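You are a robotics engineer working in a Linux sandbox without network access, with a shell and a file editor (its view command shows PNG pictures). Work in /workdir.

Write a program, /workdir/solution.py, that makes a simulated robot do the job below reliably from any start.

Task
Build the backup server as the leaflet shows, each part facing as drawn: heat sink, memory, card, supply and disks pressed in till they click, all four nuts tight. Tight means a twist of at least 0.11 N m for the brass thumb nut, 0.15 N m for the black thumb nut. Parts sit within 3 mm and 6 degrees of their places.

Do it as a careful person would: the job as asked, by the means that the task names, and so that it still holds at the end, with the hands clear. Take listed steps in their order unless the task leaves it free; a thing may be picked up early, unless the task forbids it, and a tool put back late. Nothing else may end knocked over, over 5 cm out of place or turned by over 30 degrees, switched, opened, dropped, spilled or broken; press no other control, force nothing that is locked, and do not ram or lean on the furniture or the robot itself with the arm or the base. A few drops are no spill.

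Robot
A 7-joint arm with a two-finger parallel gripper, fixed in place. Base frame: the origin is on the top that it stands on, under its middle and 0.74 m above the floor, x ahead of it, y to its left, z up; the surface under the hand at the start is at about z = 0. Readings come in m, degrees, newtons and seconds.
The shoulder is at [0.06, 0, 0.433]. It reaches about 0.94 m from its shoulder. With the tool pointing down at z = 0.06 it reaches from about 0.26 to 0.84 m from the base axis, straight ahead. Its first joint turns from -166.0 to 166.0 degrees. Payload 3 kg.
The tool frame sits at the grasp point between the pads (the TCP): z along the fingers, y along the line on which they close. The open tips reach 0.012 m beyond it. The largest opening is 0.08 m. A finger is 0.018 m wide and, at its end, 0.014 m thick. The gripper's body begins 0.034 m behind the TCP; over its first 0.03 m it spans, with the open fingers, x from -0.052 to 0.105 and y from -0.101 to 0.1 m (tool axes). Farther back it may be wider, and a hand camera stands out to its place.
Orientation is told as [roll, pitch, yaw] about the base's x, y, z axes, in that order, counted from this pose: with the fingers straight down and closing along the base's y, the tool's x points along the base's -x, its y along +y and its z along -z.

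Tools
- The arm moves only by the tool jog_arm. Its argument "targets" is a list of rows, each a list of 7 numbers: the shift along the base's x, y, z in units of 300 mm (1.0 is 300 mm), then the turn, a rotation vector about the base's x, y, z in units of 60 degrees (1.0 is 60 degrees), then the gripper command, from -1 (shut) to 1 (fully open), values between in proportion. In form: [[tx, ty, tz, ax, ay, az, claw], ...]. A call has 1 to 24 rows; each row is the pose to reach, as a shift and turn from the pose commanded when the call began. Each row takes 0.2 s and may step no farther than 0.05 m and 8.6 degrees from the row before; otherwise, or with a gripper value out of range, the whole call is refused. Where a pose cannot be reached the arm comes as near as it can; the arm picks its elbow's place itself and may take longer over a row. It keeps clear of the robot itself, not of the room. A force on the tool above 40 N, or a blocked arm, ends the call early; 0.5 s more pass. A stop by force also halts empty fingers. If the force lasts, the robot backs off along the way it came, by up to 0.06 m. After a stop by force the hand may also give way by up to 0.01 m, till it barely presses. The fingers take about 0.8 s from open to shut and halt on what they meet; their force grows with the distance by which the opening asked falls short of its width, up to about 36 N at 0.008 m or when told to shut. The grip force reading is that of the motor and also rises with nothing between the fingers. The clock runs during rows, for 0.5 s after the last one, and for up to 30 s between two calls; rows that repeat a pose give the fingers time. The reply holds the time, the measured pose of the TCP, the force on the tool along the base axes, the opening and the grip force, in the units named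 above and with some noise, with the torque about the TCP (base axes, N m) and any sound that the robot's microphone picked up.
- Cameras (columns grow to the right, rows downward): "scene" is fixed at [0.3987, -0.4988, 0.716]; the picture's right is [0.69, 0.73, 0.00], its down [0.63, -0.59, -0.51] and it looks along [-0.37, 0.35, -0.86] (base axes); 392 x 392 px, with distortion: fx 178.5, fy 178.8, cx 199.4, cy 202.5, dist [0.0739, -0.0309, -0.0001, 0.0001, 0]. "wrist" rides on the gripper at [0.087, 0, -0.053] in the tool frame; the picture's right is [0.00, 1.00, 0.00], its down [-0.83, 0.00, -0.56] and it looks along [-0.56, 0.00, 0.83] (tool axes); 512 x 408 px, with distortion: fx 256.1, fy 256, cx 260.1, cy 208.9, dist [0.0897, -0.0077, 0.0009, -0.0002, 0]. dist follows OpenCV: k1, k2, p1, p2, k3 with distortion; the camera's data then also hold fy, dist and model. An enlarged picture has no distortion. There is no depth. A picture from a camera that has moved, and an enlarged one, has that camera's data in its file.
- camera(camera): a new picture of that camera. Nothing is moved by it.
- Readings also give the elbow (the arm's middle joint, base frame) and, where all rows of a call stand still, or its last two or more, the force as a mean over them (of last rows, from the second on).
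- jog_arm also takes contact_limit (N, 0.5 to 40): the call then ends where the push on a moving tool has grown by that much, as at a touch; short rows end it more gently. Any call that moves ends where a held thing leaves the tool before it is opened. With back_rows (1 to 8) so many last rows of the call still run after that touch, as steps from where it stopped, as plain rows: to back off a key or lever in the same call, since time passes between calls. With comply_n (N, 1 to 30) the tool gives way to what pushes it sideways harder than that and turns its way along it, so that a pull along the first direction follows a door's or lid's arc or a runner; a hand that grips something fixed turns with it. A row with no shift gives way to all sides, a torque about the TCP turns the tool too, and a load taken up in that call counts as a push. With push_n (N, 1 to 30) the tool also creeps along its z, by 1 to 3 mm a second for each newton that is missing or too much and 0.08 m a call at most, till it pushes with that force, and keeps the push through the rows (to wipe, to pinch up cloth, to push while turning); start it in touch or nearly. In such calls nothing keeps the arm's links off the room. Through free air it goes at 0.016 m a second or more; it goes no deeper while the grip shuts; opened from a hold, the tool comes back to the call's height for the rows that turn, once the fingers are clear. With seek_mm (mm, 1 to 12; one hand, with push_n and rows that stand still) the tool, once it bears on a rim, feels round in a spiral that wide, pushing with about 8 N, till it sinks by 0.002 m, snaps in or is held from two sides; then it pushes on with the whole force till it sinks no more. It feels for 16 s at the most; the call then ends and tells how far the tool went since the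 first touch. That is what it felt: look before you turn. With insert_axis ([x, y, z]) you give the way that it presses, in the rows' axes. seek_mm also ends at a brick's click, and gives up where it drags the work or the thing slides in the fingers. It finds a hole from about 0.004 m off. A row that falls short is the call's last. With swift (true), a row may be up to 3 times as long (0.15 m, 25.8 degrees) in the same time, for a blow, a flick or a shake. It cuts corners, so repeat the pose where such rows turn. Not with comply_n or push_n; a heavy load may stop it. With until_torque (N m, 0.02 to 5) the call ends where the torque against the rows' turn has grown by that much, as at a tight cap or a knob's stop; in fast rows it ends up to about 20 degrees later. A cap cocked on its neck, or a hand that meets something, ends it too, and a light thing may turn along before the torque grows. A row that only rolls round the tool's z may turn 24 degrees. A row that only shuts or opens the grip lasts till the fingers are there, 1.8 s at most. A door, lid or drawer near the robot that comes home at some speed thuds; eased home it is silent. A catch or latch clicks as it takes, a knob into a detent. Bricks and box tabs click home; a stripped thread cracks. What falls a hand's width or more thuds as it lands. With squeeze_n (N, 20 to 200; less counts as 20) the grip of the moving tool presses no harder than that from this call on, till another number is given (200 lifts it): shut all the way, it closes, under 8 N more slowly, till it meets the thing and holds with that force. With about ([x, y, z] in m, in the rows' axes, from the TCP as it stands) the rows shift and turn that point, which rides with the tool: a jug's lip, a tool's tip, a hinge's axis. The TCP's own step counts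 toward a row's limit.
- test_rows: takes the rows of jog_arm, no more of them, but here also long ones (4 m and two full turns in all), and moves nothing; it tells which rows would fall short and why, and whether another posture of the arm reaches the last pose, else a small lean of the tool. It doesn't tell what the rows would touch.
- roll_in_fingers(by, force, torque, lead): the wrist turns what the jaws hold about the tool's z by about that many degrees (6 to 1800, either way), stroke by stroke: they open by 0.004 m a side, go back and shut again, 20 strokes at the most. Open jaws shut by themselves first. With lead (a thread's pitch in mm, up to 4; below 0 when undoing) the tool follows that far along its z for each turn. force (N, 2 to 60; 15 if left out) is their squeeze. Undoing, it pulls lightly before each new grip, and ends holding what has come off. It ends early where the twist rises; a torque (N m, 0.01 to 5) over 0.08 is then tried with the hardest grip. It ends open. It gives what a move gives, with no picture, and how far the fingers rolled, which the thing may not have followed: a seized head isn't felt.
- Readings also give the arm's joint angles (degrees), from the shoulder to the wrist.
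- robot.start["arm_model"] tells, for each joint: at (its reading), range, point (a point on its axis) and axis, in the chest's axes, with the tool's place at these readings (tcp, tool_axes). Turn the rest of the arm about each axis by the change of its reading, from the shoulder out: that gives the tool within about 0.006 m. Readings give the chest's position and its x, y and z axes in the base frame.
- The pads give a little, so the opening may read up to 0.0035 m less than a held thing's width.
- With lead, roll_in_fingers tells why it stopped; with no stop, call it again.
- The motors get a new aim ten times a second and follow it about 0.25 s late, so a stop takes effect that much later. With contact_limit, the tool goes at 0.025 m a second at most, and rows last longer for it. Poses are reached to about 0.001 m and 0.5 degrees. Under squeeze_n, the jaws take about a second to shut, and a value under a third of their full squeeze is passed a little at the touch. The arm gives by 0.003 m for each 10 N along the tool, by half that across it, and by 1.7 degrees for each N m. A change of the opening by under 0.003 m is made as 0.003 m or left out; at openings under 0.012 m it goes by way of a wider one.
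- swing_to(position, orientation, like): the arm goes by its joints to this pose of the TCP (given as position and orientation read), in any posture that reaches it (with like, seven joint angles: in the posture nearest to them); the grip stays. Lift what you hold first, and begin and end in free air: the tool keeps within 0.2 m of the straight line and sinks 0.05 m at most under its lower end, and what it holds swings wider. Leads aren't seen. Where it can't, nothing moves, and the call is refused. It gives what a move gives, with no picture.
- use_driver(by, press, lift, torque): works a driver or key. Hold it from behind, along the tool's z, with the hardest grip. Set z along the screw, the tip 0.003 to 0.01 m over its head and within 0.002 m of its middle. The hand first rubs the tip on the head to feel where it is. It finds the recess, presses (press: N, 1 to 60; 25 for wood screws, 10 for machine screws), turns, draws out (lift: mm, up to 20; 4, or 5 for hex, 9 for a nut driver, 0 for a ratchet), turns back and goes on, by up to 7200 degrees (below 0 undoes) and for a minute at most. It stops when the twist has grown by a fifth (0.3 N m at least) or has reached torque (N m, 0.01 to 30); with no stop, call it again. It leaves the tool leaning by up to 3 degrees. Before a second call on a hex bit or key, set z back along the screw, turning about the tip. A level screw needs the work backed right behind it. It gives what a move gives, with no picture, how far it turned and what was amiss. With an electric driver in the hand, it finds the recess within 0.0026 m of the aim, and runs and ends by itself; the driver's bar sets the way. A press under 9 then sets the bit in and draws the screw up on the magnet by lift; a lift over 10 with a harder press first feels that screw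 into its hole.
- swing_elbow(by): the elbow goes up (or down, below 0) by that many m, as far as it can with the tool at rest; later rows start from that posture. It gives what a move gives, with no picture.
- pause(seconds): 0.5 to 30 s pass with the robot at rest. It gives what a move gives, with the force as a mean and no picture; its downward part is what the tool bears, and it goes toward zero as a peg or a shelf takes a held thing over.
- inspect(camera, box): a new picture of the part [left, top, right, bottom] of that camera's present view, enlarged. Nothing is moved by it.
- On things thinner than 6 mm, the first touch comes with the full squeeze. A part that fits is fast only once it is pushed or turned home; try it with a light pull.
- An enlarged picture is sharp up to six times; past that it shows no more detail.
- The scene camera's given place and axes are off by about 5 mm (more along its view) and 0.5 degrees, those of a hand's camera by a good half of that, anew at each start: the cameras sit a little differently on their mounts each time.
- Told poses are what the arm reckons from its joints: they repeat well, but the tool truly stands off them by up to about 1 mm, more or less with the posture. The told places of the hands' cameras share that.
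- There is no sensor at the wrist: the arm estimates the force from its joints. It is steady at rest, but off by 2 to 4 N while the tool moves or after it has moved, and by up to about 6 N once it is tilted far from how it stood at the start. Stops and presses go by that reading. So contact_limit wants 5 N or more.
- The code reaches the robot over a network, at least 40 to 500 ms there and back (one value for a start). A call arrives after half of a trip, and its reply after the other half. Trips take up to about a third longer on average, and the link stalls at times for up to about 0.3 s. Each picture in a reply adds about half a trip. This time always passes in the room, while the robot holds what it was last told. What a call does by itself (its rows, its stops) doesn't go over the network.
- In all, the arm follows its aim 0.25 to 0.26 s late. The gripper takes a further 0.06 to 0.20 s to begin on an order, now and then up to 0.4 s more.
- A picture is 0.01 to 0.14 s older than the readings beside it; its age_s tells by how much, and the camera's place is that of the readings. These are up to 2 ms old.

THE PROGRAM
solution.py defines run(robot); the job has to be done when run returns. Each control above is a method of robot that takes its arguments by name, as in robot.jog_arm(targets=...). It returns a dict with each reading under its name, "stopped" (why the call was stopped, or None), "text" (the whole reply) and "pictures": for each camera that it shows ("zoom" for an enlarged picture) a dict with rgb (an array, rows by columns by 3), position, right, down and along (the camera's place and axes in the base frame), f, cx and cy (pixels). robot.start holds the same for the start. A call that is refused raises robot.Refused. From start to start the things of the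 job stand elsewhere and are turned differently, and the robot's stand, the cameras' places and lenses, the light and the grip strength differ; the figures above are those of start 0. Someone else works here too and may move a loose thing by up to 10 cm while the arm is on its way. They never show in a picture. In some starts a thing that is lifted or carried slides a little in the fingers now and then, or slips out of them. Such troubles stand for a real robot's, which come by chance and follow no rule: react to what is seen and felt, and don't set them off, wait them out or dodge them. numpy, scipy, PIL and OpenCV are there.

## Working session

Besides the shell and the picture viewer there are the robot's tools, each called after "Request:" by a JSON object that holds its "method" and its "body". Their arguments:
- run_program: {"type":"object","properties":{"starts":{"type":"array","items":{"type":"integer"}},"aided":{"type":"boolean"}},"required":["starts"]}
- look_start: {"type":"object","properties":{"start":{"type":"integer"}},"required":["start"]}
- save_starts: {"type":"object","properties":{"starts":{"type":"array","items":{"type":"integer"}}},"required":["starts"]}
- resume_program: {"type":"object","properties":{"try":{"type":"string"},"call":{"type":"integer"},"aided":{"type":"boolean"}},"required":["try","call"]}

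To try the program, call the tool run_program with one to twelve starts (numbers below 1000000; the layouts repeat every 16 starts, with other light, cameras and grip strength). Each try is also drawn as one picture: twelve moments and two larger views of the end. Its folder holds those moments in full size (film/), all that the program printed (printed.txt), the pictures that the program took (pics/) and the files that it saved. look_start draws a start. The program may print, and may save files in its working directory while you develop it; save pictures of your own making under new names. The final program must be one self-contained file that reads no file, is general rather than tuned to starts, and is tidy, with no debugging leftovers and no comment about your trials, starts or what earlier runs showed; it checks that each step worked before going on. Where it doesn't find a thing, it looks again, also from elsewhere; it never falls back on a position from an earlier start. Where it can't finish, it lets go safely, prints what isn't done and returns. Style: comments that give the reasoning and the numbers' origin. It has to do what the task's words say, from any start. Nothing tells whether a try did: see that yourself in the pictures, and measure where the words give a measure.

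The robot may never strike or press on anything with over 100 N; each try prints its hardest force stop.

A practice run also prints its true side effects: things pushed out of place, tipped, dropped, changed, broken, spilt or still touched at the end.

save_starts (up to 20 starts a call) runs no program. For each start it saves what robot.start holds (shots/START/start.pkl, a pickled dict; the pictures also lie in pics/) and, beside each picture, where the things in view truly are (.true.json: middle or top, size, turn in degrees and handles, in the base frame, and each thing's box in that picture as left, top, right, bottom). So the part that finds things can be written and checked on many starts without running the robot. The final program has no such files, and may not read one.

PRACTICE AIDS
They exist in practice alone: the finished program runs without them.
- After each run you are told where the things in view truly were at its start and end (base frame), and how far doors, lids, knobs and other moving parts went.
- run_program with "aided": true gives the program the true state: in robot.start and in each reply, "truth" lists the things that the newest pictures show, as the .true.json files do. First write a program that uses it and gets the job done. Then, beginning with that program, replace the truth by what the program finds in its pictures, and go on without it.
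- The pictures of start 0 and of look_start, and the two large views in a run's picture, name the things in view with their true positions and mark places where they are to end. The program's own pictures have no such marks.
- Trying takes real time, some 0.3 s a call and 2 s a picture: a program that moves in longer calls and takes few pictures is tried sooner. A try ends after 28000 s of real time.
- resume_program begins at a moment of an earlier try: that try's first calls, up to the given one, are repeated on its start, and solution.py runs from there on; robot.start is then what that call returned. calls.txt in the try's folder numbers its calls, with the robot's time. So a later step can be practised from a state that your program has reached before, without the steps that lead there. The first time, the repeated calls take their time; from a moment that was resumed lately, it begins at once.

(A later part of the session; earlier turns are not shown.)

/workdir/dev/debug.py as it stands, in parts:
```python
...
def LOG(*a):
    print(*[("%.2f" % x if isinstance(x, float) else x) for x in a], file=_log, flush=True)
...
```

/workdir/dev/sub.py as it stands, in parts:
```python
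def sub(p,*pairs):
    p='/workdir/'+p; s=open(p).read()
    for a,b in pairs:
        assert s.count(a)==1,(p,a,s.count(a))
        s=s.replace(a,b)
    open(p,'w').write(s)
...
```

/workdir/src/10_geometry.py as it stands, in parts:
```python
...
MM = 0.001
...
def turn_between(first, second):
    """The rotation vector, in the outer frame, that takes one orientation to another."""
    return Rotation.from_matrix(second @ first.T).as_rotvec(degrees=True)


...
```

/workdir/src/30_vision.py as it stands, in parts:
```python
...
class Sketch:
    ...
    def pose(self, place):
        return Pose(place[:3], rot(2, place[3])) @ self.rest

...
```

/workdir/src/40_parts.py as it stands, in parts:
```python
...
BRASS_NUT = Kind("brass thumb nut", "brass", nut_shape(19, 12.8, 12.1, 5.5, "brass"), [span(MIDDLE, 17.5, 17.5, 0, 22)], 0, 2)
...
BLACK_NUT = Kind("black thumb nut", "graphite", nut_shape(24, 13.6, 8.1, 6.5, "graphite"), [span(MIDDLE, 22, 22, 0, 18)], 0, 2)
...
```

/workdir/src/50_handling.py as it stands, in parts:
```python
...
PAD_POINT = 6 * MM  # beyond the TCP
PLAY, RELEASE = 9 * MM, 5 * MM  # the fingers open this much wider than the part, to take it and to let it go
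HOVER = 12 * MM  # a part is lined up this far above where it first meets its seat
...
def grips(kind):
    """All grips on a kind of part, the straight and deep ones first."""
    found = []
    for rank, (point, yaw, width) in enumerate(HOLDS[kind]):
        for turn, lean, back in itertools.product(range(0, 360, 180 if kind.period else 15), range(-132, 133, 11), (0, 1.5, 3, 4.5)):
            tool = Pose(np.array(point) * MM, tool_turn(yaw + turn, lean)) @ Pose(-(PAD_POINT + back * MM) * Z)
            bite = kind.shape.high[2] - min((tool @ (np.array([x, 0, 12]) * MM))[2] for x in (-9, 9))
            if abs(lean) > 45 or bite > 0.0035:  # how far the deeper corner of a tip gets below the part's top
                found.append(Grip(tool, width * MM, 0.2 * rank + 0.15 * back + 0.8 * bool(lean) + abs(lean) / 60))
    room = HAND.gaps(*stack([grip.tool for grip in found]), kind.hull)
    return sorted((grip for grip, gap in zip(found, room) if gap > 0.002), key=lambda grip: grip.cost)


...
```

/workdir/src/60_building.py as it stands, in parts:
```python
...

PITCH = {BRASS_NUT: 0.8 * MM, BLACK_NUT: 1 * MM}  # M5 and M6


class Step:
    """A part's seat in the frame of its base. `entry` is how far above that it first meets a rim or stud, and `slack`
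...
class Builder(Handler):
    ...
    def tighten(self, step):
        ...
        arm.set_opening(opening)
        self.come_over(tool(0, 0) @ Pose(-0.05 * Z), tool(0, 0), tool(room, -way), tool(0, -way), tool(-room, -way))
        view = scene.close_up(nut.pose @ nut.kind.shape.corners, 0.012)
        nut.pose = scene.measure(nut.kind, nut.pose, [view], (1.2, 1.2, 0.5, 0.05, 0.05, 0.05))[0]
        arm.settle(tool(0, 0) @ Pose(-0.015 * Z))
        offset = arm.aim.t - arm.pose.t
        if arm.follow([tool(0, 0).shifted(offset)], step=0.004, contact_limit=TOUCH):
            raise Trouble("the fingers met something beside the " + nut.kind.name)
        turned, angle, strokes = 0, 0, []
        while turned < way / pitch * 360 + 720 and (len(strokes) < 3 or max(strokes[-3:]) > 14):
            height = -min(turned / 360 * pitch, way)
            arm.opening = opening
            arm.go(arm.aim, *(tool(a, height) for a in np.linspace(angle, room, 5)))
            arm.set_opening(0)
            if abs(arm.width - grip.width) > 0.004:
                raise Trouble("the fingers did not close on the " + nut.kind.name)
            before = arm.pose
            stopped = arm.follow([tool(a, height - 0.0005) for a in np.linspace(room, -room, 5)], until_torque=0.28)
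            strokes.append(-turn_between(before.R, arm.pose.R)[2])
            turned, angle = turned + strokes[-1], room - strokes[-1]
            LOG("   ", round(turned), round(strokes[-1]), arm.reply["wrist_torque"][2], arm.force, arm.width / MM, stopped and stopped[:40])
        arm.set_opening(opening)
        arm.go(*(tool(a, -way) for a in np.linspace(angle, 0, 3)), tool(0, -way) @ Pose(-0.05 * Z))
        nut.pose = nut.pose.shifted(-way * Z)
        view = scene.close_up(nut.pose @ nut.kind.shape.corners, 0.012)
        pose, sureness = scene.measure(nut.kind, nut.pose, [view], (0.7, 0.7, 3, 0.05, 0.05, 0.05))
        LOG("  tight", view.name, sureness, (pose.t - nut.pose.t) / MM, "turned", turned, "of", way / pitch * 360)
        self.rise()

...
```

```bash
cd /workdir && cat dev/debug.py dev/full.py dev/mk.sh dev/l.sh dev/lib.py dev/t_plan.py dev/show.py dev/sub.py
```

```text
import pickle, time, base64, zlib, re
np.set_printoptions(suppress=True, linewidth=220, precision=2)
_log = open("log.txt", "a")
def LOG(*a):
    print(*[("%.2f" % x if isinstance(x, float) else x) for x in a], file=_log, flush=True)
_shots = [0]; _calls = [0]
_shoot = Scene.shoot
def _shoot_saved(self, box):
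    view = _shoot(self, box); _shots[0] += 1
    state = dict(rgb=cv2.imencode(".png", view.rgb)[1], told=(view.told.t, view.told.R), f=view.f, centre=view.centre, mount=(self.mount.t, self.mount.R), white=self.white,
                 tool=(self.arm.pose.t, self.arm.pose.R), width=self.arm.width, things=[(t.kind.name, t.pose.t, t.pose.R) for t in self.things])
    view.name = "v%03d" % _shots[0]
    pickle.dump(state, open(view.name + ".pkl", "wb"))
    return view
Scene.shoot = _shoot_saved
_trace = open("trace.txt", "a")
class Counted:
    def __init__(self, robot):
        self._robot = robot; self.start = robot.start; self.Refused = robot.Refused
    def __getattr__(self, name):
        def call(**k):
            _calls[0] += 1
            short = {a: b for a, b in k.items() if a not in ("targets", "position", "orientation", "like", "camera")}
            try:
                r = getattr(self._robot, name)(**k)
            except self._robot.Refused as e:
                _calls[0] -= 1; print("--", name, {a: np.round(b, 3).tolist() for a, b in k.items() if a != "targets"}, "REFUSED", e, file=_trace, flush=True); raise
            text = [l for l in r["text"].split("\n") if l and not re.match(r"(time_s|position|orientation|ft_force|wrist_torque|width|grasp_force|joint angles|elbow|chest)", l)]
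            if name == "inspect": print(_calls[0], "v%03d" % (_shots[0] + 1), file=_trace, flush=True)
            elif "position" in r: print(_calls[0], name, len(k.get("targets", [])), short, "t", r["time_s"], np.array(r["position"]) * 1000, r["orientation"], "F", r["ft_force"], "T", r["wrist_torque"], "w", r["width"], r["grasp_force"], ("q %s" % np.round(r["joint angles"]).astype(int) if name == "swing_to" else ""), "|", " / ".join(text).replace("joints allow a turn about the tool's z of", "roll"), file=_trace, flush=True)
            else: print(_calls[0], name, " / ".join(text)[:300], file=_trace, flush=True)
            return r
        return call
_KIND = {k.name: k for k in KINDS + [CHASSIS, LEAFLET]}
def checkpoint(scene, name, builder=None):
    P = lambda p: (p.t.tolist(), p.R.tolist())
    arm = scene.arm
    state = dict(calls=_calls[0], shots=_shots[0], mount=P(scene.mount), white=list(map(float, scene.white)), camera=P(scene.camera), aim=P(arm.aim), opening=arm.opening,
                 lens={k: (np.array(v).tolist() if k != "rgb" else v.shape) for k, v in scene.lens.items() if k in ("rgb", "f", "cx", "cy", "dist")},
                 things=[(t.kind.name, P(t.pose), t.fitted) for t in scene.things], leaflet=P(scene.leaflet.pose),
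                 bench=builder and builder.bench and P(builder.bench), steps=builder and [scene.things.index(s.thing) for s in builder.steps if s.thing])
    open("cp_%s.txt" % name, "w").write(repr(state)); LOG("== checkpoint", name, _calls[0], "cpu", time.process_time())
def restore(robot, state):
    _calls[0], _shots[0] = state["calls"], state["shots"]
    if "position" not in robot.start: robot.start = robot.pause(seconds=0.5)
    arm = Arm(robot); arm.opening = state["opening"]; arm.aim = Pose(*state["aim"])
    scene = Scene.__new__(Scene); scene.arm = arm; scene.lens = dict(state["lens"]); scene.lens["rgb"] = np.zeros(state["lens"]["rgb"], np.uint8)
    scene.camera, scene.mount, scene.white = Pose(*state["camera"]), Pose(*state["mount"]), np.array(state["white"])
    scene.things, scene.sketches, scene.last_seen = [], {}, None
    for name, pose, fitted in state["things"]:
        scene.things.append(Thing(_KIND[name], Pose(*pose))); scene.things[-1].fitted = fitted
    scene.chassis = scene.things[0]; scene.leaflet = Thing(LEAFLET, Pose(*state["leaflet"]))
    return scene
STOP = 99
def run(robot):
    robot=Counted(robot)
    if STATE:
        scene=restore(robot,STATE)
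    else:
        scene=Scene(Arm(robot)); scene.set_up(); scene.survey(KINDS); scene.arm.set_opening(0)
    b=Builder(scene); b.steps=leaflet_steps(); done=0
    if STATE:
        b.bench=STATE.get('bench') and Pose(*STATE['bench']); fitted=STATE.get('steps') or []; done=len(fitted)
        for step,i in zip(b.steps,fitted): step.thing=scene.things[i]
    else: checkpoint(scene,'s',b)
    for i,step in enumerate(b.steps):
        if done<=i<STOP:
            b.do(step); checkpoint(scene,str(i),b)
    print('done',_calls,_shots)
#!/bin/bash
# usage: mk.sh program.py [run folder] [checkpoint] ; builds a development solution.py
cd /workdir; cat src/*.py dev/debug.py > solution.py
if [ -n "$2" ]; then echo "STATE = $(cat runs/$2/cp_$3.txt)" >> solution.py; grep -o "'calls': [0-9]*" runs/$2/cp_$3.txt; else echo "STATE = None" >> solution.py; fi
cat $1 >> solution.py; (cd /tmp; python3 /workdir/solution.py) && echo built
#!/bin/bash
# shows log and trace of a run (default: newest); b = brief log
cd /workdir; r=${2:-$(ls runs | tail -1)}; echo $r
case $1 in l) cut -c1-200 runs/$r/log.txt;; t) cut -c1-400 runs/$r/trace.txt;;
b) sed -n '/== checkpoint s/,$p;' runs/$r/log.txt | grep -v "^    " | sed 's/np.float64//g' | cut -c1-190;; esac
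import glob, pickle, sys, time
for _f in sorted(glob.glob('/workdir/src/*.py')): exec(compile(open(_f).read(), _f, 'exec'))
np.set_printoptions(suppress=True, linewidth=200, precision=3)
def hand_screen(width):
    b=fingers(width); return Shape([(c,h+0.0015,False,None) for c,h in zip(b.centres,b.halves)])
def loadview(f, mount=Pose()):
    r=pickle.load(open(f,'rb')); p=r['pictures']; p=p.get('zoom') or p.get('wrist')
    v=View(p,mount); v.name=f.split('/')[-1][:-4]
    if 'tool' in r: v.tool=Pose(*r['tool']); v.screens=[(hand_screen(r['width_']),v.tool)]
    return v
def overlay(v, items, scale=1, gamma=0.7, n=1500):
    im=(255*(v.rgb[:,:,::-1]/255.)**gamma).astype(np.uint8)
    im=cv2.resize(im,None,fx=scale,fy=scale,interpolation=cv2.INTER_CUBIC)
    for shape,pose in items:
        pts,tg=along(*v.edge_samples(shape,pose,n))
        if not len(pts): continue
        px=v.project(pose@pts); o,s=v.nearest_edges(px,v.normals(pose@pts,tg@pose.R.T),4)
        good=(abs(o[:,8])<1.0)&(s[:,8]>0.3)
        for q,g in zip((px+0.5)*scale-0.5,good):
            cv2.circle(im,(int(round(q[0]*16)),int(round(q[1]*16))),10,(0,255,0) if g else (255,0,255),-1,cv2.LINE_AA,4)
    cv2.putText(im,getattr(v,'name',''),(3,12),0,0.45,(0,255,255))
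    return im
def tile(ims, cols, out='/tmp/m.png'):
    h=max(i.shape[0] for i in ims); w=max(i.shape[1] for i in ims); rows=-(-len(ims)//cols)
    W=np.zeros((rows*h,cols*w,3),np.uint8)
    for k,i in enumerate(ims): W[k//cols*h:k//cols*h+i.shape[0],k%cols*w:k%cols*w+i.shape[1]]=i
    cv2.imwrite(out,W)
import json
NAMES={'server chassis':CHASSIS,'mainboard':BOARD,'processor':PROCESSOR,'cooling fan':FAN,'clamp bar':BAR,'brass thumb nut':BRASS_NUT,'heat sink':HEAT_SINK,'memory module':MEMORY,'network card':CARD,'power supply':SUPPLY,'hard disk':DISKS['blue'],'black thumb nut':BLACK_NUT}
def truth(s):
    th={}
    for f in glob.glob(f'/workdir/shots/{s%16}/pics/*.true.json'):
        for t in json.load(open(f))['things']: th[(t['name'],tuple(t['centre']))]=t
    return list(th.values())
def rectify(v,pose,xr,yr,res):
    xs=np.arange(xr[0],xr[1],res); ys=np.arange(yr[1],yr[0],-res); P=np.stack([*np.meshgrid(xs,ys),np.zeros((len(ys),len(xs)))],-1)*MM
    return cv2.remap(np.ascontiguousarray(v.rgb[:,:,::-1]),v.project(pose@P).astype(np.float32),None,cv2.INTER_LINEAR)
def LOG(*a): print(*[("%.2f" % x if isinstance(x, float) else x) for x in a])
BYNAME={k.name:k for k in KINDS+[CHASSIS]}
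def loadv(f):
    r=pickle.load(open(f,'rb')); R=r['told'][1]
    pic=dict(rgb=cv2.imdecode(r['rgb'],1),position=r['told'][0],right=R[:,0],down=R[:,1],along=R[:,2],f=r['f'],cx=r['centre'][0]+0.2,cy=r['centre'][1]+0.2)
    tool=Pose(*r['tool']); things=[Thing(BYNAME[n],Pose(t,R)) for n,t,R in r['things']]
    v=View(pic,Pose(*r['mount']),[(hand_screen(r['width']),tool)]+[(t.kind.shape,t.pose) for t in things],r['white']); v.name=f.split('/')[-1][:-4]; v.tool=tool; v.things=things; v.width=r['width']
    return v
def offline_scene(v):
    s=Scene.__new__(Scene); s.things=list(v.things); s.sketches={}; s.chassis=next(t for t in s.things if t.kind is CHASSIS); s.leaflet=Thing(LEAFLET,s.chassis.pose@at(0,140,0)); s.white=v.white
    return s
class FakeArm:
    q=np.array([0,20,0,130,0,30,0.]); opening=0.03; width=0.03; aim=pose=Pose([.4,0,.3],DOWN); random=np.random.default_rng(0)
def load_state(run,name):
    st=eval(open(f'/workdir/runs/{run}/cp_{name}.txt').read()); s=Scene.__new__(Scene); s.arm=FakeArm(); s.things=[]; s.sketches={}
    for n,p,f in st['things']: s.things.append(Thing(BYNAME[n],Pose(*p))); s.things[-1].fitted=f
    s.chassis=s.things[0]; s.leaflet=Thing(LEAFLET,Pose(*st['leaflet'])); s.camera=Pose(*st['camera']); s.mount=Pose(*st['mount']); s.white=np.array(st['white'])
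    return s
def scatter(x,y,c,lim,title='',size=(560,380),text=False):
    im=np.full((size[1],size[0],3),255,np.uint8); x=np.array(x,float); y=np.array(y,float)
    fx=lambda v:45+(v-x.min())/(np.ptp(x)+1e-9)*(size[0]-65); fy=lambda v:size[1]-25-(v-y.min())/(np.ptp(y)+1e-9)*(size[1]-50)
    col=cv2.applyColorMap(np.clip((np.array(c)-lim[0])/(lim[1]-lim[0])*255,0,255).astype(np.uint8)[:,None],cv2.COLORMAP_JET)[:,0]
    for v in np.linspace(x.min(),x.max(),7): cv2.putText(im,'%.0f'%v,(int(fx(v))-12,size[1]-6),0,0.4,(0,0,0))
    for v in np.linspace(y.min(),y.max(),7): cv2.putText(im,'%.0f'%v,(2,int(fy(v))+4),0,0.4,(0,0,0))
    for a,b,k,v in zip(x,y,col,c):
        if text: cv2.putText(im,'%.0f'%v,(int(fx(a))-8,int(fy(b))+4),0,0.35,tuple(int(0.75*q) for q in k))
        else: cv2.circle(im,(int(fx(a)),int(fy(b))),4,tuple(map(int,k)),-1)
    cv2.putText(im,title,(50,14),0,0.45,(0,0,0)); return im
exec(open('/workdir/dev/lib.py').read())
# usage: t_plan.py run checkpoint : plans all grips offline
s=load_state(sys.argv[1],sys.argv[2]); b=Builder(s); FakeArm.can_reach=lambda *a:True; b.bench=next(t.pose for t in s.things if t.kind is BOARD)
if len(sys.argv)>3:
    d=np.array([float(sys.argv[3]),0,0])*MM; s.chassis.pose=s.chassis.pose.shifted(d); s.leaflet.pose=s.leaflet.pose.shifted(d)
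for step in leaflet_steps():
    loose=s.loose(step.kind)
    if not loose: print('missing',step.kind.name); continue
    t=min(loose,key=lambda t:t.pose.tilt); t0=time.time()
    if t.pose.tilt>30: t.pose=b.bench
    c=b.choose(t,alike(step.kind,b.seat(step)),step.entry)
    if not c: print('NO GRIP',step.kind.name)
    t.pose=b.seat(step); t.fitted=True
    if step.kind in PITCH:
        try: b.turning_grip(t,Clearance(s.obstacles(t),b.grips[t.kind][0].opening(7*MM)))
        except Trouble as e: print(e)
    if time.time()-t0>2: print('   t',time.time()-t0)
exec(open('/workdir/dev/lib.py').read())
# usage: show.py run cols scale v... : saved views with the things known at that time drawn in
run=sys.argv[1]; run=sorted(glob.glob('/workdir/runs/*'))[-1].split('/')[-1] if run=='.' else run
ims=[]
for n in sys.argv[4:]:
    v=loadv(f'/workdir/runs/{run}/v{int(n.rstrip("r")):03d}.pkl')
    ims.append(overlay(v,[] if n.endswith('r') else [(t.kind.shape,t.pose) for t in v.things if v.shows(v.project(t.middle),-400)],float(sys.argv[3]),n=500))
tile(ims,int(sys.argv[2]))
def sub(p,*pairs):
    p='/workdir/'+p; s=open(p).read()
    for a,b in pairs:
        assert s.count(a)==1,(p,a,s.count(a))
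        s=s.replace(a,b)
    open(p,'w').write(s)
def between(p,a,b,new):
    p='/workdir/'+p; s=open(p).read(); assert s.count(a)==1,(a,s.count(a))
    i=s.index(a); j=s.index(b,i) if b else len(s)
    open(p,'w').write(s[:i]+new+s[j:])
```

```bash
cd /workdir && cat src/30_vision.py
```

```text
# ---------------------------------------------------------------------------------------------------------------------
# Seeing: shapes, pictures, and fitting the one to the other
# ---------------------------------------------------------------------------------------------------------------------

def block(x, y, z, colour=None, is_round=False):
    """A solid in millimetres. Each of x, y, z is a (low, high) pair, or a size about zero."""
    spans = np.array([s if isinstance(s, tuple) else (-s / 2, s / 2) for s in (x, y, z)], float) * MM
    return spans.mean(1), abs(spans[:, 1] - spans[:, 0]) / 2, is_round, colour


def about(middle, size):
    return middle - size / 2, middle + size / 2


def rod(x, y, diameter, z, colour=None):
    return block(about(x, diameter), about(y, diameter), z, colour, True)


def loop(corners):
    """The closed chain of line segments through these points."""
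    corners = np.asarray(corners, float)
    return np.stack([corners, np.roll(corners, -1, 0)], 1)


def ring(centre, diameter, axis=2, sides=40, phase=0):
    """A circle or regular polygon drawn on a face, in millimetres."""
    spoke = np.eye(3)[(axis + 1) % 3] * diameter / 2
    return loop((np.array(centre) + rot(axis, phase + np.arange(sides) * 360 / sides) @ spoke) * MM)


def frame(x, y, z):
    """A rectangle drawn on a level face, in millimetres."""
    centre, half = block(x, y, (z, z))[:2]
    return loop(centre + half * [[1, 1, 0], [-1, 1, 0], [-1, -1, 0], [1, -1, 0]])


class Shape:
    """Blocks and upright rods, with lines drawn on them."""

    CORNERS = np.array(list(itertools.product((-1, 1), repeat=3)))
    EDGES = np.array([(a, b) for a, b in itertools.combinations(CORNERS, 2) if abs(a - b).sum() == 2])

    def __init__(self, solids, lines=()):
        self.centres, self.halves, self.is_round = (np.array([s[i] for s in solids]) for i in range(3))
        self.colours = [s[3] for s in solids]
        lines = list(lines)
        for centre, half, is_round, colour in solids:
            if colour and is_round:
                lines += [ring((centre + end * half * Z) / MM, 2 * half[0] / MM) for end in (-1, 1)]
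            elif colour:  # a solid without a colour only hides what is behind it
                lines.append(centre + half * self.EDGES)
        self.lines = np.concatenate(lines + [np.zeros((0, 2, 3))])
        self.low, self.high = (self.centres - self.halves).min(0), (self.centres + self.halves).max(0)
        self.middle, self.radius = (self.low + self.high) / 2, norm(self.high - self.low) / 2
        self.corners = self.middle + (self.high - self.low) / 2 * self.CORNERS

    def outline(self, eye):
        """All line segments, with the flanks of the rods as seen from this point."""
        seen = self.is_round & np.array([bool(c) for c in self.colours])
        centres, halves = self.centres[seen], self.halves[seen]
        away = (eye - centres) * [1, 1, 0]
        spread = np.degrees(np.arccos(np.minimum(halves[:, 0] / np.maximum(norm(away), 1e-6), 1)))
        flanks = [centres + np.einsum("nij,nj->ni", rot(2, side * spread), unit(away)) * halves[:, :1]
                  for side in (1, -1)]
        return np.concatenate([self.lines] + [np.stack([f - halves * Z, f + halves * Z], 1) for f in flanks])

    def hides(self, eye, points, grown=-0.00015):
        """Which points lie behind a solid, seen from the eye (both in this shape's frame)."""
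        halves = np.maximum(self.halves + grown, 0)
        start, way = eye - self.centres, (points - eye)[:, None] + 1e-12
        first, second = (-halves - start) / way, (halves - start) / way
        enter, leave = np.minimum(first, second), np.maximum(first, second)
        a, b = (way[..., :2] ** 2).sum(2), (way[..., :2] * start[:, :2]).sum(2)
        chord = np.sqrt(np.maximum(b * b - a * ((start[:, :2] ** 2).sum(1) - halves[:, 0] ** 2), 0))
        enter = np.maximum(enter.max(2), np.where(self.is_round, (-b - chord) / a, 0))
        leave = np.minimum(leave.min(2), np.where(self.is_round, (-b + chord) / a, 1))
        return (enter < np.minimum(leave, 1)).any(1)


def spaced(lines, spacing):
    """Evenly spaced places along line segments: the segment's index and the share of its length."""
    lengths = norm(lines[:, 1] - lines[:, 0]) + 1e-9
    ends = np.cumsum(lengths)
    places = np.arange(spacing / 2, ends[-1], spacing)
    index = np.searchsorted(ends, places)
    return index, 1 - (ends[index] - places) / lengths[index]


def along(lines, index, share):
    way = lines[index, 1] - lines[index, 0]
    return lines[index, 0] + share[:, None] * way, unit(way)


# Hue (degrees), saturation and brightness of each material, as seen against the table's own grey in varied light.
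ANY_HUE, DIRECTIONS = (-180, 180), 8
COLOURS = {"brass": ((34, 50), (0.4, 1), (0.3, 9)), "yellow": ((44, 54), (0.4, 1), (0.5, 9)),
           "orange": ((14, 27), (0.55, 1), (0.4, 9)), "copper": ((12, 30), (0.5, 1), (0.15, 9)),
           "red": ((-14, 5), (0.35, 1), (0.2, 9)), "green": ((130, 180), (0.25, 1), (0.1, 1)),
           "blue": ((219, 232), (0.5, 1), (0.35, 9)), "black": (ANY_HUE, (0, 0.3), (0, 0.5)),
           "graphite": (ANY_HUE, (0, 0.3), (0, 0.72)), "dark": (ANY_HUE, (0, 0.2), (0, 0.45)), "grey": (ANY_HUE, (0, 0.17), (0.15, 1.2)),
           "steel": (ANY_HUE, (0, 0.2), (0.2, 9)), "pale": (ANY_HUE, (0, 0.18), (0.65, 9)),
           "mat": ((203, 219), (0.25, 0.65), (0.3, 1.3)), "ground": (ANY_HUE, (0, 0.15), (0.5, 9))}
LAYERS = {colour: DIRECTIONS + i for i, colour in enumerate(COLOURS)}


def within(values, limits, softness):
    return np.clip(1 + np.minimum(values - limits[0], limits[1] - values) / softness, 0, 1)


def table_grey(views):
    """The table fills most of the brighter, colourless part of the pictures."""
    pixels = np.concatenate([view.rgb[::6, ::6].reshape(-1, 3) for view in views]).astype(float)
    light = pixels.mean(1)
    tint = pixels.std(1) / (light + 5)
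    bright = light >= np.median(light)
    return np.median(pixels[bright & (tint <= np.percentile(tint[bright], 70))], 0)


class View:
    """A picture without distortion. `screens` lists (shape, pose) pairs that may stand in front of things."""

    def __init__(self, picture, mount, screens=(), white=None):
        axes = Rotation.from_matrix(np.array([picture[name] for name in ("right", "down", "along")]).T).as_matrix()
        self.told = Pose(picture["position"], axes)
        self.camera = self.told @ mount
        self.f, self.centre = picture["f"], np.array([picture["cx"], picture["cy"]]) - 0.2
        self.rgb = picture["rgb"]
        self.size = np.array(self.rgb.shape[1::-1])
        self.screens, self.white, self.maps = list(screens), white, {}
        # The power lifts the edges between the many dark faces. The tensor sums squared slopes over the colours.
        tone = cv2.GaussianBlur(((self.rgb.astype(np.float32) + 8) / 263) ** 0.6, (0, 0), 0.7)
        du, dv = (cv2.Scharr(tone, -1, *order) / 32 for order in ((1, 0), (0, 1)))
        self.tensor = np.stack([(du * du).sum(2), (du * dv).sum(2), (dv * dv).sum(2)], 2)
        grain = np.sqrt(np.percentile(self.tensor[..., 0] + self.tensor[..., 2], 30))
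        self.faint = 0.004 + 2 * grain  # an edge of this slope counts half

    def project(self, points):
        local = (points - self.camera.t) @ self.camera.R
        return local[..., :2] / np.maximum(local[..., 2:], 0.01) * self.f + self.centre

    def shows(self, pixels, margin=3):
        return ((pixels >= margin) & (pixels <= self.size - 1 - margin)).all(-1)

    def slope(self, tensor, normals):
        """The picture's slope across an edge with this normal, less what runs the other way."""
        u, v = normals[..., 0], normals[..., 1]
        across = tensor[..., 0] * u * u + 2 * tensor[..., 1] * u * v + tensor[..., 2] * v * v
        return np.sqrt(np.maximum(across - 4 * (tensor[..., 0] + tensor[..., 2] - across), 0))

    def strength(self, slope):
        return slope ** 2 / (slope ** 2 + self.faint ** 2)

    def clues(self, cell):
        """Maps of how much each edge direction and each plain colour shows within about a cell (pixels) of a place."""
        if not self.maps:
            angles = np.arange(DIRECTIONS) * np.pi / DIRECTIONS
            edges = [self.strength(self.slope(self.tensor, np.array([-np.sin(a), np.cos(a)], np.float32)) / 2)
                     for a in angles]
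            plain = 1 - 0.5 * self.strength(np.sqrt(self.tensor[..., 0] + self.tensor[..., 2]) / 3)
            balanced = cv2.GaussianBlur(((self.rgb + 4.0) / (self.white + 4)).astype(np.float32), (0, 0), 0.7)
            hue, saturation, brightness = cv2.split(cv2.cvtColor(balanced, cv2.COLOR_RGB2HSV))
            colours = [plain * within(wrap(hue - sum(h) / 2) + sum(h) / 2, h, 6) * within(saturation, s, 0.12)
                       * within(brightness, b, 0.15) for h, s, b in COLOURS.values()]
            colours[-1] = np.maximum(*colours[-2:])  # a mat is ground too
            self.maps[1] = (np.stack(edges + colours, 2) * 255).astype(np.uint8)
        cell = int(round(1.4 ** round(math.log(max(cell, 1), 1.4))))  # few sizes, so that the maps can be kept
        if cell not in self.maps:
            pooled = cv2.dilate(self.maps[1], np.ones((cell // 2 * 2 + 1,) * 2, np.uint8))
            self.maps[cell] = np.ascontiguousarray(pooled[::cell // 3 + 1, ::cell // 3 + 1])
        return self.maps[cell], cell // 3 + 1

    def in_sight(self, shape, pose, points):
        """Which points of a placed shape this picture shows."""
        seen = self.shows(self.project(pose @ points))
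        seen[seen] = ~shape.hides(pose.inv @ self.camera.t, points[seen])
        for screen, place in self.screens:
            if screen is not shape or norm(place.t - pose.t) > 0.006:
                seen[seen] = ~screen.hides(place.inv @ self.camera.t, (place.inv @ pose) @ points[seen])
        return seen

    def cover(self, shape, pose):
        """The share of a shape's edges that is neither out of the picture nor behind something else."""
        points = along(shape.lines, *spaced(shape.lines, norm(shape.lines[:, 1] - shape.lines[:, 0]).sum() / 300))[0]
        return self.in_sight(shape, pose, points).sum() / max((~shape.hides(pose.inv @ self.camera.t, points)).sum(), 1)

    def edge_samples(self, shape, pose, count):
        """About so many places on the shape's edges that are in sight, as `spaced` gives them, and the lines."""
        lines = shape.outline(pose.inv @ self.camera.t)
        pixel = norm(pose @ shape.middle - self.camera.t) / self.f
        index, share = spaced(lines, max(3 * pixel, norm(lines[:, 1] - lines[:, 0]).sum() / (8 * count)))
        points, tangents = along(lines, index, share)
        # An edge that points at the camera is too short in the picture to tell anything.
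        seen = abs((unit(points - pose.inv @ self.camera.t) * tangents).sum(1)) < 0.96
        seen[seen] = self.in_sight(shape, pose, points[seen])
        chosen = np.flatnonzero(seen)
        chosen = chosen[np.linspace(0, len(chosen) - 1, min(count, len(chosen))).astype(int)]
        return lines, index[chosen], share[chosen]

    def normals(self, points, tangents):
        way = unit(self.project(points + tangents * 1e-4) - self.project(points))
        return np.stack([-way[..., 1], way[..., 0]], -1)

    def nearest_edges(self, pixels, normals, reach):
        """For each half pixel within reach along each normal: the offset and strength of the nearest edge."""
        offsets = np.arange(-2 * reach, 2 * reach + 1) / 2
        probes = (pixels[:, None] + normals[:, None] * offsets[:, None]).astype(np.float32)
        slope = self.slope(cv2.remap(self.tensor, probes, None, cv2.INTER_CUBIC), normals[:, None])
        before, after = np.roll(slope, 1, 1), np.roll(slope, -1, 1)
        peak = (slope > before) & (slope >= after) & (slope > 0.4 * self.faint)
        peak[:, [0, -1]] = False
        exact = offsets + 0.25 * (after - before) / np.maximum(2 * slope - before - after, 1e-9)
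        column = np.arange(len(offsets))
        left = np.maximum.accumulate(np.where(peak, column, -999), 1)
        right = np.minimum.accumulate(np.where(peak, column, 999)[:, ::-1], 1)[:, ::-1]
        nearest = np.clip(np.where(column - left <= right - column, left, right), 0, column[-1])
        return (np.take_along_axis(np.where(peak, exact, 999), nearest, 1),
                np.take_along_axis(self.strength(slope) * peak, nearest, 1))


def nudged(pose, pivot, change):
    """A pose shifted (m) and turned (degrees) about a point, all in its own frame."""
    turn = turn_by(change[3:])
    return pose @ Pose(change[:3] + pivot - turn @ pivot, turn)


def fit(shape, guess, views, spread, pivot=None, count=400):
    """The pose near a guess at which a shape's edges lie on the pictures' edges, and the share of them that do.

    `spread` tells how far the guess may be off (one sigma): mm along and degrees about the shape's own axes.
    """
    spread = np.array(spread, float) * [MM, MM, MM, 1, 1, 1]
    pivot = shape.middle if pivot is None else pivot
    random = np.random.default_rng(0)
    change, share = np.zeros(6), 0.0  # in units of the spread
    for scatter, tries, widths in ((1, 600, (4, 3, 2, 1.5, 1)), (0.2, 60, (2, 1.5, 1, 0.8)), (0, 1, (1, 0.8, 0.8))):
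        pose = nudged(guess, pivot, change * spread)
        steps = [nudged(guess, pivot, (change + 0.01 * e) * spread) for e in np.eye(6)]
        samples = []
        for view in views:
            points, tangents = along(*view.edge_samples(shape, pose, count // len(views)))
            if len(points):
                pixels, normals = view.project(pose @ points), view.normals(pose @ points, tangents @ pose.R.T)
                rates = np.stack([((view.project(p @ points) - pixels) * normals).sum(1) / 0.01 for p in steps], 1)
                samples.append((view, pixels, normals, rates))
        if sum(len(s[1]) for s in samples) < 12:
            return guess, 0.0
        rates = np.concatenate([s[3] for s in samples])
        reach = int(np.clip(3 * scatter * np.percentile(norm(rates), 80), 0, 70)) + 4
        offset, strength = map(np.concatenate, zip(*(v.nearest_edges(p, n, reach) for v, p, n, _ in samples)))
        row = np.arange(len(rates))
        products = (rates[:, :, None] * rates[:, None]).reshape(-1, 36)

        def match(moves, width):
            expected = moves @ rates.T
            column = np.clip(np.rint(2 * (expected + reach)).astype(int), 0, 4 * reach)
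            found = offset[row, column]
            return found, strength[row, column] * np.exp(-0.5 * ((found - expected) / width) ** 2)

        # Thin walls give many parallel edges to lock on wrongly, so many starts compete and the worse half drops out.
        moves = random.normal(0, 1, (tries, 6)) * scatter * np.linspace(0, 1.5, tries)[:, None] ** 0.5
        trust = 150 / max(len(rates), 60)  # neighbouring samples err together: all count as some 40 at half a pixel
        for width in widths:
            for _ in range(2):
                found, weight = match(moves, width)
                weight = weight * trust / width ** 2
                moves = np.linalg.solve((weight @ products).reshape(-1, 6, 6) + np.eye(6),
                                        ((weight * found) @ rates - change)[..., None])[..., 0]
            shares = match(moves, min(width, 1.5))[1].mean(1)
            order = np.argsort(0.004 * norm(change + moves) ** 2 - shares)[:len(moves) // 2 + 1]
            moves, share = moves[order], shares[order[0]]
        change = change + moves[0]
    return nudged(guess, pivot, change * spread), share


def calibrate(shape, guess, views):
    """How the camera truly sits on its mount, and the pose of a shape that stands flat, from views with many yaws."""
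    sightings = []
    for view in views:
        own, share = fit(shape, guess, [view], (4, 4, 3, 0.4, 0.4, 0.7), count=600)
        points, tangents = along(*view.edge_samples(shape, own, 150))
        if share > 0.4 and len(points) > 100:
            sightings.append((view, points, view.project(own @ points), view.normals(own @ points, tangents @ own.R.T)))
    if len(sightings) < 3:
        raise Trouble("saw the chassis too seldom to set up the camera")
    # The mount is off by some 3 mm and 0.3 degrees; the shape's height and slant are those of the table.
    spread = np.array([3 * MM] * 3 + [0.4] * 3 + [10 * MM, 10 * MM, 0.02 * MM, 0.01, 0.01, 3])

    def unpack(x):
        x = x * spread
        return Pose(x[:3], turn_by(x[3:6])), nudged(Pose(guess.t * [1, 1, 0], rot(2, guess.yaw)), 0 * Z, x[6:])

    def misses(x):
        mount, pose = unpack(x)
        result = [x]
        for view, points, pixels, normals in sightings:
            view.camera = view.told @ mount
            result.append(((view.project(pose @ points) - pixels) * normals).sum(1))
        return np.concatenate(result)

    return unpack(least_squares(misses, np.zeros(12), loss="soft_l1").x)


class Sketch:
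    """A shape in one way of resting, boiled down to sample points for a quick search over a wide area.

    There are three groups of samples: edges, faces in the shape's most telling colour, and its other faces together
    with the bare ground around it.
    """

    SECTORS, SLANTS = 12, np.array([0, 20, 38, 55])  # the directions for which it is known what is in sight

    def __init__(self, shape, key_colour, turn):
        self.shape, self.key_layer = shape, LAYERS[key_colour]
        middle = turn @ shape.middle
        self.rest = Pose([-middle[0], -middle[1], -(shape.corners @ turn.T)[:, 2].min()], turn)
        self.middle, half = self.rest @ shape.middle, abs(self.rest @ shape.corners).max(0)
        self.radius = norm(half[:2])
        random = np.random.default_rng(0)
        eyes = [self.rest.inv @ (self.middle + rot(2, 360 * i / self.SECTORS) @ rot(1, slant) @ Z * 0.4)
                for slant in self.SLANTS for i in range(self.SECTORS)]

        def group(points, extras, weights=1):
            """The points most often in sight, in random order, with their tangents or layers and their sight table."""
            sight = np.array([~shape.hides(eye, points) for eye in eyes])
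            often = sight.mean(0)
            chosen = np.argsort(-np.log(random.random(len(points))) / (weights * often ** 2 + 1e-9))[:120]
            chosen = chosen[often[chosen] > 0.05]
            return self.rest @ points[chosen], extras[chosen], sight[:, chosen]

        def on_faces(colour):
            solids = random.choice([i for i, c in enumerate(shape.colours) if c == colour], 250)
            halves = shape.halves[solids]
            areas = np.cumsum(halves.prod(1)[:, None] / halves * (1 + 8 * abs(turn[2])), 1)  # tops are lit best
            axis = (random.random((250, 1)) * areas[:, 2:] > areas).sum(1)
            spot = random.uniform(-0.65, 0.65, (250, 3))
            spot[np.arange(250), axis] = random.choice(SIDES, 250)
            flank = shape.is_round[solids] & (axis < 2)
            spot[flank, :2] = unit(spot[flank, :2])
            return shape.centres[solids] + spot * halves

        lines = shape.outline(eyes[0])
        points, tangents = along(lines, *spaced(lines, norm(lines[:, 1] - lines[:, 0]).sum() / 500))
        others = sorted(set(shape.colours) - {None, key_colour})
        border = frame(2 * half[0] / MM + 16, 2 * half[1] / MM + 16, 0)
        ground = self.rest.inv @ along(border, random.integers(0, 4, 250), random.random(250))[0]
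        layers = np.repeat([LAYERS[colour] for colour in others + ["ground"]], 250)
        self.groups = [group(points, tangents @ turn.T), group(on_faces(key_colour), np.full(250, self.key_layer)),
                       group(np.concatenate([on_faces(colour) for colour in others] + [ground]), layers)]

    def pose(self, place):
        return Pose(place[:3], rot(2, place[3])) @ self.rest

    def promising(self, spots, views):
        """The spots on the table near which some picture shows both an edge and the key colour."""
        wanted = np.zeros(len(spots), bool)
        for view in views:
            middles = np.c_[spots, np.full(len(spots), self.middle[2] * 1.5)]
            pixels = view.project(middles)
            inside = np.flatnonzero(view.shows(pixels, 0))
            maps, stride = view.clues(2 * self.radius * view.f / view.camera.t[2])
            near = maps[tuple((pixels[inside, ::-1] // stride).astype(int).T)]
            wanted[inside] |= (near[:, self.key_layer] > 110) & (near[:, :DIRECTIONS].max(1) > 128)
        return spots[wanted]

    def rate(self, places, views, tolerance, count):
        """How well the pictures agree at each place (rows of x, y, z, yaw), from 0 to 1."""
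        totals, counts = np.zeros((2, 3, len(places)))
        cos, sin = np.cos(np.radians(places[:, 3])), np.sin(np.radians(places[:, 3]))
        terms = np.c_[places[:, :3], cos, sin, np.ones(len(places))].astype(np.float32)
        middles = places[:, :3] + self.middle
        for view in views:
            margin = -0.6 * self.shape.radius * view.f / norm(view.camera.t - middles)[:, None]
            inside = np.flatnonzero(view.shows(view.project(middles), margin))
            if not len(inside):
                continue
            maps, stride = view.clues(tolerance * view.f / np.median(norm(view.camera.t - middles[inside])))

            def in_camera(vectors, are_points, rows):
                """A turn about z and a shift are linear in `terms`, so one product places all samples."""
                basis = [np.tile(axis * are_points, (len(vectors), 1)) for axis in (X, Y, Z)]
                basis += [vectors * [1, 1, 0], np.cross(Z, vectors), vectors * Z - are_points * view.camera.t]
                return terms[rows] @ (np.array(basis) @ view.camera.R).transpose(2, 0, 1).astype(np.float32)

            for rows in np.array_split(inside, len(inside) * count // 40000 + 1):
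                towards = unit(view.camera.t - middles[rows])
                bearing = np.degrees(np.arctan2(towards[:, 1], towards[:, 0])) - places[rows, 3]
                slant = np.searchsorted((self.SLANTS[1:] + self.SLANTS[:-1]) / 2, np.degrees(np.arccos(towards[:, 2])))
                direction = slant * self.SECTORS + np.rint(bearing / 360 * self.SECTORS).astype(int) % self.SECTORS
                for i, (points, extras, sight) in enumerate(self.groups):
                    used = slice(count if i == 0 else count // 2)
                    x, y, z = in_camera(points[used], 1, rows)
                    x, y, layer = x / np.maximum(z, 0.01), y / np.maximum(z, 0.01), extras[used]
                    if i == 0:
                        dx, dy, dz = in_camera(extras[used], 0, rows)
                        angle = np.arctan2(dy - y * dz, dx - x * dz)
                        layer = (angle * (DIRECTIONS / np.pi) + (DIRECTIONS + 0.5)).astype(np.int32) % DIRECTIONS
                    u, v = ((w * (view.f / stride) + float(c / stride + 1.5)).astype(np.int32) - 1
                            for w, c in zip((x, y), view.centre))
                    seen = (sight[direction, used] & (u >= 0) & (u < maps.shape[1]) & (v >= 0) & (v < maps.shape[0]))
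                    values = maps.take((v * maps.shape[1] + u) * maps.shape[2] + layer, mode="clip")
                    totals[i, rows] += (values * seen).sum(1) / 255
                    counts[i, rows] += seen.sum(1)
        # What is hardly in any picture must not score by luck.
        return np.cbrt((totals / (counts + 0.05 * count)).prod(0))

    def search(self, views, spots, heights, period, most):
        """The best distinct places. `spots` gives the (x, y) to try for a grid step; the grid is refined by halves."""
        step = np.clip(self.radius / 8, 0.005, 0.012)
        yaws = np.linspace(0, period, max(round(np.radians(period) * self.radius / step), 1), endpoint=False)
        steps = np.array([step, step, 0, period / len(yaws)])
        ground = self.promising(spots(step), views)
        if not len(ground):
            return []
        levels = np.unique(np.round(np.array(heights) / 0.02) * 0.02 + 0.004)
        places = np.concatenate([np.c_[ground, np.tile([z, yaw], (len(ground), 1))] for z in levels for yaw in yaws])
        for count, keep in ((12, len(places) // 8 + 3000), (40, 1500)):
            places = places[np.argsort(-self.rate(places, views, 1.6 * step, count))[:keep]]
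        places = np.concatenate([places[abs(places[:, 2] - z) < 0.0125] * [1, 1, 0, 1] + [0, 0, z, 0] for z in heights])
        while steps[0] > 0.0016:
            steps = steps / 2
            children = np.unique(np.array(list(itertools.product((-0.5, 0.5), repeat=4))) * steps, axis=0)
            places = (places[:, None] + children).reshape(-1, 4)
            places = places[np.argsort(-self.rate(places, views, 1.5 * steps[0], 50 if steps[0] > 0.0016 else 120))]
            # Only a few of each neighbourhood go on, so that one good find does not crowd out the others.
            cells = np.floor(places / [0.012, 0.012, 1, 30]).astype(int) @ [1, 1000, 0, 1000000]
            order = np.argsort(cells, kind="stable")
            rank = np.arange(len(order)) - np.searchsorted(cells[order], cells[order])
            places = places[np.sort(order[rank < 8])[:500]]
        best = []
        while len(places) and len(best) < most:
            best.append(places[0])
            turned = abs(wrap(places[:, 3] - places[0, 3], period or 1)) > 25
            places = places[(norm(places[:, :2] - places[0, :2]) > max(0.006, self.radius / 3)) | turned]
        return best
```

```bash
cd /workdir && ls runs | tail -12 && dev/l.sh b 027_start3 | tail -70
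```

```text
020_start3
021_start3
022_start3
023_start3
024_start3
025_start3
026_start3
026_start9
027_start3
027_start9
028_start9
029_start9
== checkpoint 5 573 cpu 75.06
choose memory module 6.00 cost 0.00 width 68.00 4
  examine v077 memory module [0.69, 0.68, 0.44, 0.68, 0.44, 0.68] [350.51 202.39   7.97] 92 0.00
pick memory module off plan [ 0.76 -1.93 -0.03] [0.01 0.01 0.15]
  gripped 67.20 [0.29 0.01 0.03]
  load v078 0.55 0.54 [-0.28 -0.02  0.2 ] [ 0.14 -0.14 -0.09]
  base v079 0.65 [ 0.02 -0.19 -0.34] [ 0.07  0.04 -0.05]
  lowered [0.   0.23 7.1 ] [-0.1  0.2  3.3]
  pushed 14 [-0.1   0.13  5.4 ] [-0.6   0.14 11.34] 
  pushed 22 [0.1  0.09 0.4 ] [-0.69  0.8  16.32] heard: snap
  seated v080 0.67 [0.34 0.09 0.3 ] [-0.17  0.1  -0.04]
== checkpoint 6 604 cpu 76.16
choose card 6.00 cost 0.00 width 13.80 4
  examine v081 card [0.66, 0.65, 0.48, 0.64, 0.48, 0.65, 0.49, 0.48, 0.46, 0.45, 0.43, 0.46] [285.54 200.8    8.12] -89 0.00
pick card off plan [0.75 0.05 0.23] [0.05 0.01 0.24]
  gripped 13.20 [-0.65 -0.27 -0.33]
  load v082 0.78 0.79 [0.08 0.29 0.1 ] [-0.63  1.05  0.01]
  base v083 0.68 [-0.    0.15 -0.12] [ 0.03 -0.03  0.07]
  lowered [0.18 0.03 6.87] [0.6 1.2 2. ]
  pushed 14 [ 0.13 -0.27  4.02] [-1.5   1.39 10.42] 
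  pushed 22 [ 0.38 -0.17  0.07] [-2.04  1.72 17.81] heard: snap
  seated v084 0.77 [-0.31  0.18  0.66] [0.46 0.26 0.  ]
== checkpoint 7 636 cpu 77.74
choose power supply 5.90 cost 0.00 width 43.30 4
  examine v085 power supply [0.85, 0.85, 0.41, 0.84, 0.41, 0.84, 0.16, 0.16, 0.09, 0.15, 0.09, 0.15] [ 187.03 -298.17    7.87] -90 0.00
pick power supply off plan [ 0.93 -0.88 -0.44] [0.03 0.05 0.06]
  gripped 44.00 [-0.34  0.09  0.53]
  load v086 0.79 0.78 [ 0.16 -0.6   0.35] [-0.48  0.01  0.07]
  base v087 0.62 [ 0.06 -0.48  0.36] [-0.36  0.27  0.05]
  lowered [-0.25 -0.13  1.65] [ 0.6 -0.4 -1.3]
  pushed 14 [-0.25  0.13  0.25] [-1.49  0.55  8.4 ] heard: snap
  seated v088 0.88 [-0.45 -0.14  0.25] [ 0.13 -0.06  0.16]
== checkpoint 8 666 cpu 79.59
choose fan 4.86 cost 0.67 width 15.00 32
  examine v089 fan [0.97, 0.97, 0.5, 0.96, 0.5, 0.96] [ 274.68 -254.72    8.3 ] 90 0.00
pick fan off plan [ 0.48 -0.36  0.12] [ 0.   -0.03  0.02]
  gripped 14.00 [ 0.03 -0.17 -0.2 ]
swing [-14.  16. -22. 161.  56.   7. -91.] [179.74621277965014, -180.25378722034986, 179.74621277965014, -180.25378722034986, 179.74621277965014, -180.25378722034986]
  load v090 0.83 0.84 [ 0.35 -1.14  0.05] [-0.2   0.1  -0.03]
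  base v091 0.71 [ 0.17  0.61 -0.3 ] [ 0.13 -0.21 -0.02]
  lowered [ 0.16 -0.42 -0.17] [ 0.9 -0.3  1.3]
  seated v092 0.88 [-0.23  0.28  0.49] [ 0.18 -0.22 -0.05]
== checkpoint 9 701 cpu 80.91
choose fan 5.63 cost 0.00 width 15.00 10
swing [ -8.  15.   8. 162. 141.  -3.  38.] [-179.67219685626802, 180.32780314373198, -179.67219685626802, 180.32780314373198, -179.67219685626802, 180.32780314373198]
  examine v093 fan [0.97, 0.97, 0.5, 0.97, 0.5, 0.97] [ 274.46 -309.68    8.14] 90 0.00
pick fan off plan [ 0.2  -0.26 -0.03] [-0.02 -0.   -0.02]
  gripped 14.20 [-0.26 -0.12  0.36]
  load v094 0.70 0.70 [-0.1  -0.03 -0.12] [ 0.04  0.62 -0.05]
  base v095 0.73 [ 0.12  0.91 -0.19] [-0.08  0.05 -0.03]
  lowered [ 0.77 -0.56 -0.32] [-0.1  0.7  0.2]
  seated v096 0.78 [-0.13  0.24 -0.03] [-0.03  0.07  0.04]
== checkpoint 10 736 cpu 82.15
choose blue disk 5.73 cost 0.00 width 29.40 12
  examine v097 blue disk [0.51, 0.5, 0.35, 0.5, 0.35, 0.5, 0.74, 0.75, 0.44, 0.74, 0.44, 0.73] [ 436.23 -274.79    7.84] -90 0.00
pick blue disk off plan [  0.14 -36.34  -0.2 ] [  0.01  -0.11 179.91]
choose blue disk 5.93 cost 0.00 width 29.40 4
  examine v098 blue disk [0.77, 0.76, 0.49, 0.76, 0.49, 0.77, 0.51, 0.51, 0.38, 0.51, 0.38, 0.51] [ 436.44 -275.06    7.93] -90 0.00
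pick blue disk off plan [ 0.19 -0.28  0.09] [ 0.01  0.01 -0.12]
  gripped 30.00 [-0.1   0.09 -0.43]
swing [  8.  20. -42. 141.  29.  28. -58.] [-0.11348027232691038, 359.8865197276731, -0.11348027232691038, 359.8865197276731, -0.11348027232691038, 359.8865197276731]
TROUBLE 758 found no clear way to [ 0.235 -0.161  0.279]
swing [  8.  20. -42. 141.  29.  28. -58.] [-0.11348027232691038, 359.8865197276731, -0.11348027232691038, 359.8865197276731, -0.11348027232691038, 359.8865197276731]
TROUBLE 765 found no clear way to [ 0.235 -0.161  0.279]
swing [  8.  20. -42. 141.  29.  28. -58.] [-0.11348027232691038, 359.8865197276731, -0.11348027232691038, 359.8865197276731, -0.11348027232691038, 359.8865197276731]
TROUBLE 772 found no clear way to [ 0.235 -0.161  0.279]
swing [  8.  20. -42. 141.  29.  28. -58.] [-0.11348027232691038, 359.8865197276731, -0.11348027232691038, 359.8865197276731, -0.11348027232691038, 359.8865197276731]
TROUBLE 779 found no clear way to [ 0.235 -0.161  0.279]
swing [  8.  20. -42. 141.  29.  28. -58.] [-0.11348027232691038, 359.8865197276731, -0.11348027232691038, 359.8865197276731, -0.11348027232691038, 359.8865197276731]
TROUBLE 786 found no clear way to [ 0.235 -0.161  0.279]
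```

```bash
cd /workdir && export OPENBLAS_NUM_THREADS=1 && cat > /tmp/e.py <<'EOF'
exec(open('/workdir/dev/sub.py').read())
sub('src/50_handling.py',
("""        for turn, lean, back in itertools.product(range(0, 360, 180 if kind.period else 15), range(-132, 133, 11), (0, 1.5, 3, 4.5)):
""","""        for turn, lean, back in itertools.product(range(0, 360, 180 if kind.period else 15), LEANS, (0, 1.5, 3, 4.5)):
"""),
("""PLAY, RELEASE =""","""# Close to the robot's foot only narrow ranges of lean fit, so the small leans come in fine steps.
LEANS = sorted({*range(-132, 133, 12), *range(-52, 53, 4)})
PLAY, RELEASE ="""))
EOF
python3 /tmp/e.py; time python3 dev/t_plan.py 027_start9 s 2>&1 | cut -c1-150 | head -50
```

```text
choose mainboard 5.48 cost 0.20 width 22.00 lean 0 yaw -178 20
choose brass thumb nut 2.15 cost 2.14 width 17.50 lean 40 yaw -13 4560
turning 0.92 cost 2.01 lean -32 yaw -178 room 18
   t 42.35644745826721
choose brass thumb nut 5.96 cost 0.00 width 17.50 lean 0 yaw 32 48
turning 2.74 cost 0.00 lean 0 yaw 2 room 42.00
   t 2.530449151992798
choose processor 3.14 cost 1.36 width 33.80 lean -8 yaw -178 700
choose processor 2.90 cost 1.72 width 33.80 lean -16 yaw -178 740
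   t 2.7421841621398926
choose heat sink 3.66 cost 1.40 width 46.00 lean -24 yaw -178 736
   t 3.3436686992645264
choose memory module 5.80 cost 0.00 width 68.00 lean 0 yaw -178 4
choose memory module 6.00 cost 0.00 width 68.00 lean 0 yaw 2 4
choose card 5.80 cost 0.00 width 13.80 lean 0 yaw -178 5
choose power supply 5.90 cost 0.00 width 43.30 lean 0 yaw -88 4
choose fan 4.93 cost 0.87 width 15.00 lean -4 yaw -178 54
choose fan 4.70 cost 1.20 width 50.00 lean -12 yaw 92 90
choose blue disk 5.91 cost 0.00 width 29.40 lean 0 yaw 2 4
choose orange disk 5.80 cost 0.20 width 69.70 lean 0 yaw 2 8
choose blue disk 5.80 cost 0.20 width 69.70 lean 0 yaw 2 8
choose blue disk 5.80 cost 0.20 width 69.70 lean 0 yaw 2 8
choose orange disk 5.41 cost 0.00 width 29.40 lean 0 yaw 2 20
choose blue disk 6.00 cost 0.00 width 29.40 lean 0 yaw 2 4
choose clamp bar 4.33 cost 0.45 width 16.00 lean 0 yaw 2 132
choose black thumb nut 5.22 cost 0.00 width 22.50 lean 0 yaw 92 192
turning 2.53 cost 0.00 lean 0 yaw 122 room 38
   t 3.838711738586426
choose black thumb nut 6.00 cost 0.00 width 22.50 lean 0 yaw 2 48
turning 2.48 cost 0.00 lean 0 yaw 2 room 29.40
   t 5.541920185089111
real	1m8.605s
user	1m6.896s
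sys	0m0.888s
```

```bash
cd /workdir && export OPENBLAS_NUM_THREADS=1 && cat > /tmp/e.py <<'EOF'
exec(open('/workdir/dev/sub.py').read())
sub('src/60_building.py',
("""PITCH = {BRASS_NUT: 0.8 * MM, BLACK_NUT: 1 * MM}  # M5 and M6
""","""PITCH = {BRASS_NUT: 0.8 * MM, BLACK_NUT: 1 * MM}  # M5 and M6
TIGHT = {BRASS_NUT: 0.11, BLACK_NUT: 0.15}  # N m, from the task
TORQUE_DOUBT = 0.16  # N m; the arm's estimate wanders by up to this much
"""),
("""        turned, angle, strokes = 0, 0, []
        while turned < way / pitch * 360 + 720 and (len(strokes) < 3 or max(strokes[-3:]) > 14):
""","""        turned, angle, stops = 0, 0, []
        while turned < way / pitch * 360 + 720 and sum(stops[-5:]) < 3:
"""),
("""until_torque=0.28)
            strokes.append(-turn_between(before.R, arm.pose.R)[2])
            turned, angle = turned + strokes[-1], room - strokes[-1]
            LOG("   ", round(turned), round(strokes[-1]), arm""","""until_torque=TIGHT[nut.kind] + TORQUE_DOUBT)
            stroke = -turn_between(before.R, arm.pose.R)[2]
            turned, angle = turned + stroke, room - stroke
            stops.append(bool(stopped))
            LOG("   ", round(turned), round(stroke), arm"""))
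EOF
python3 /tmp/e.py; dev/mk.sh dev/full.py 027_start3 10
```

```text
'calls': 736
built
```

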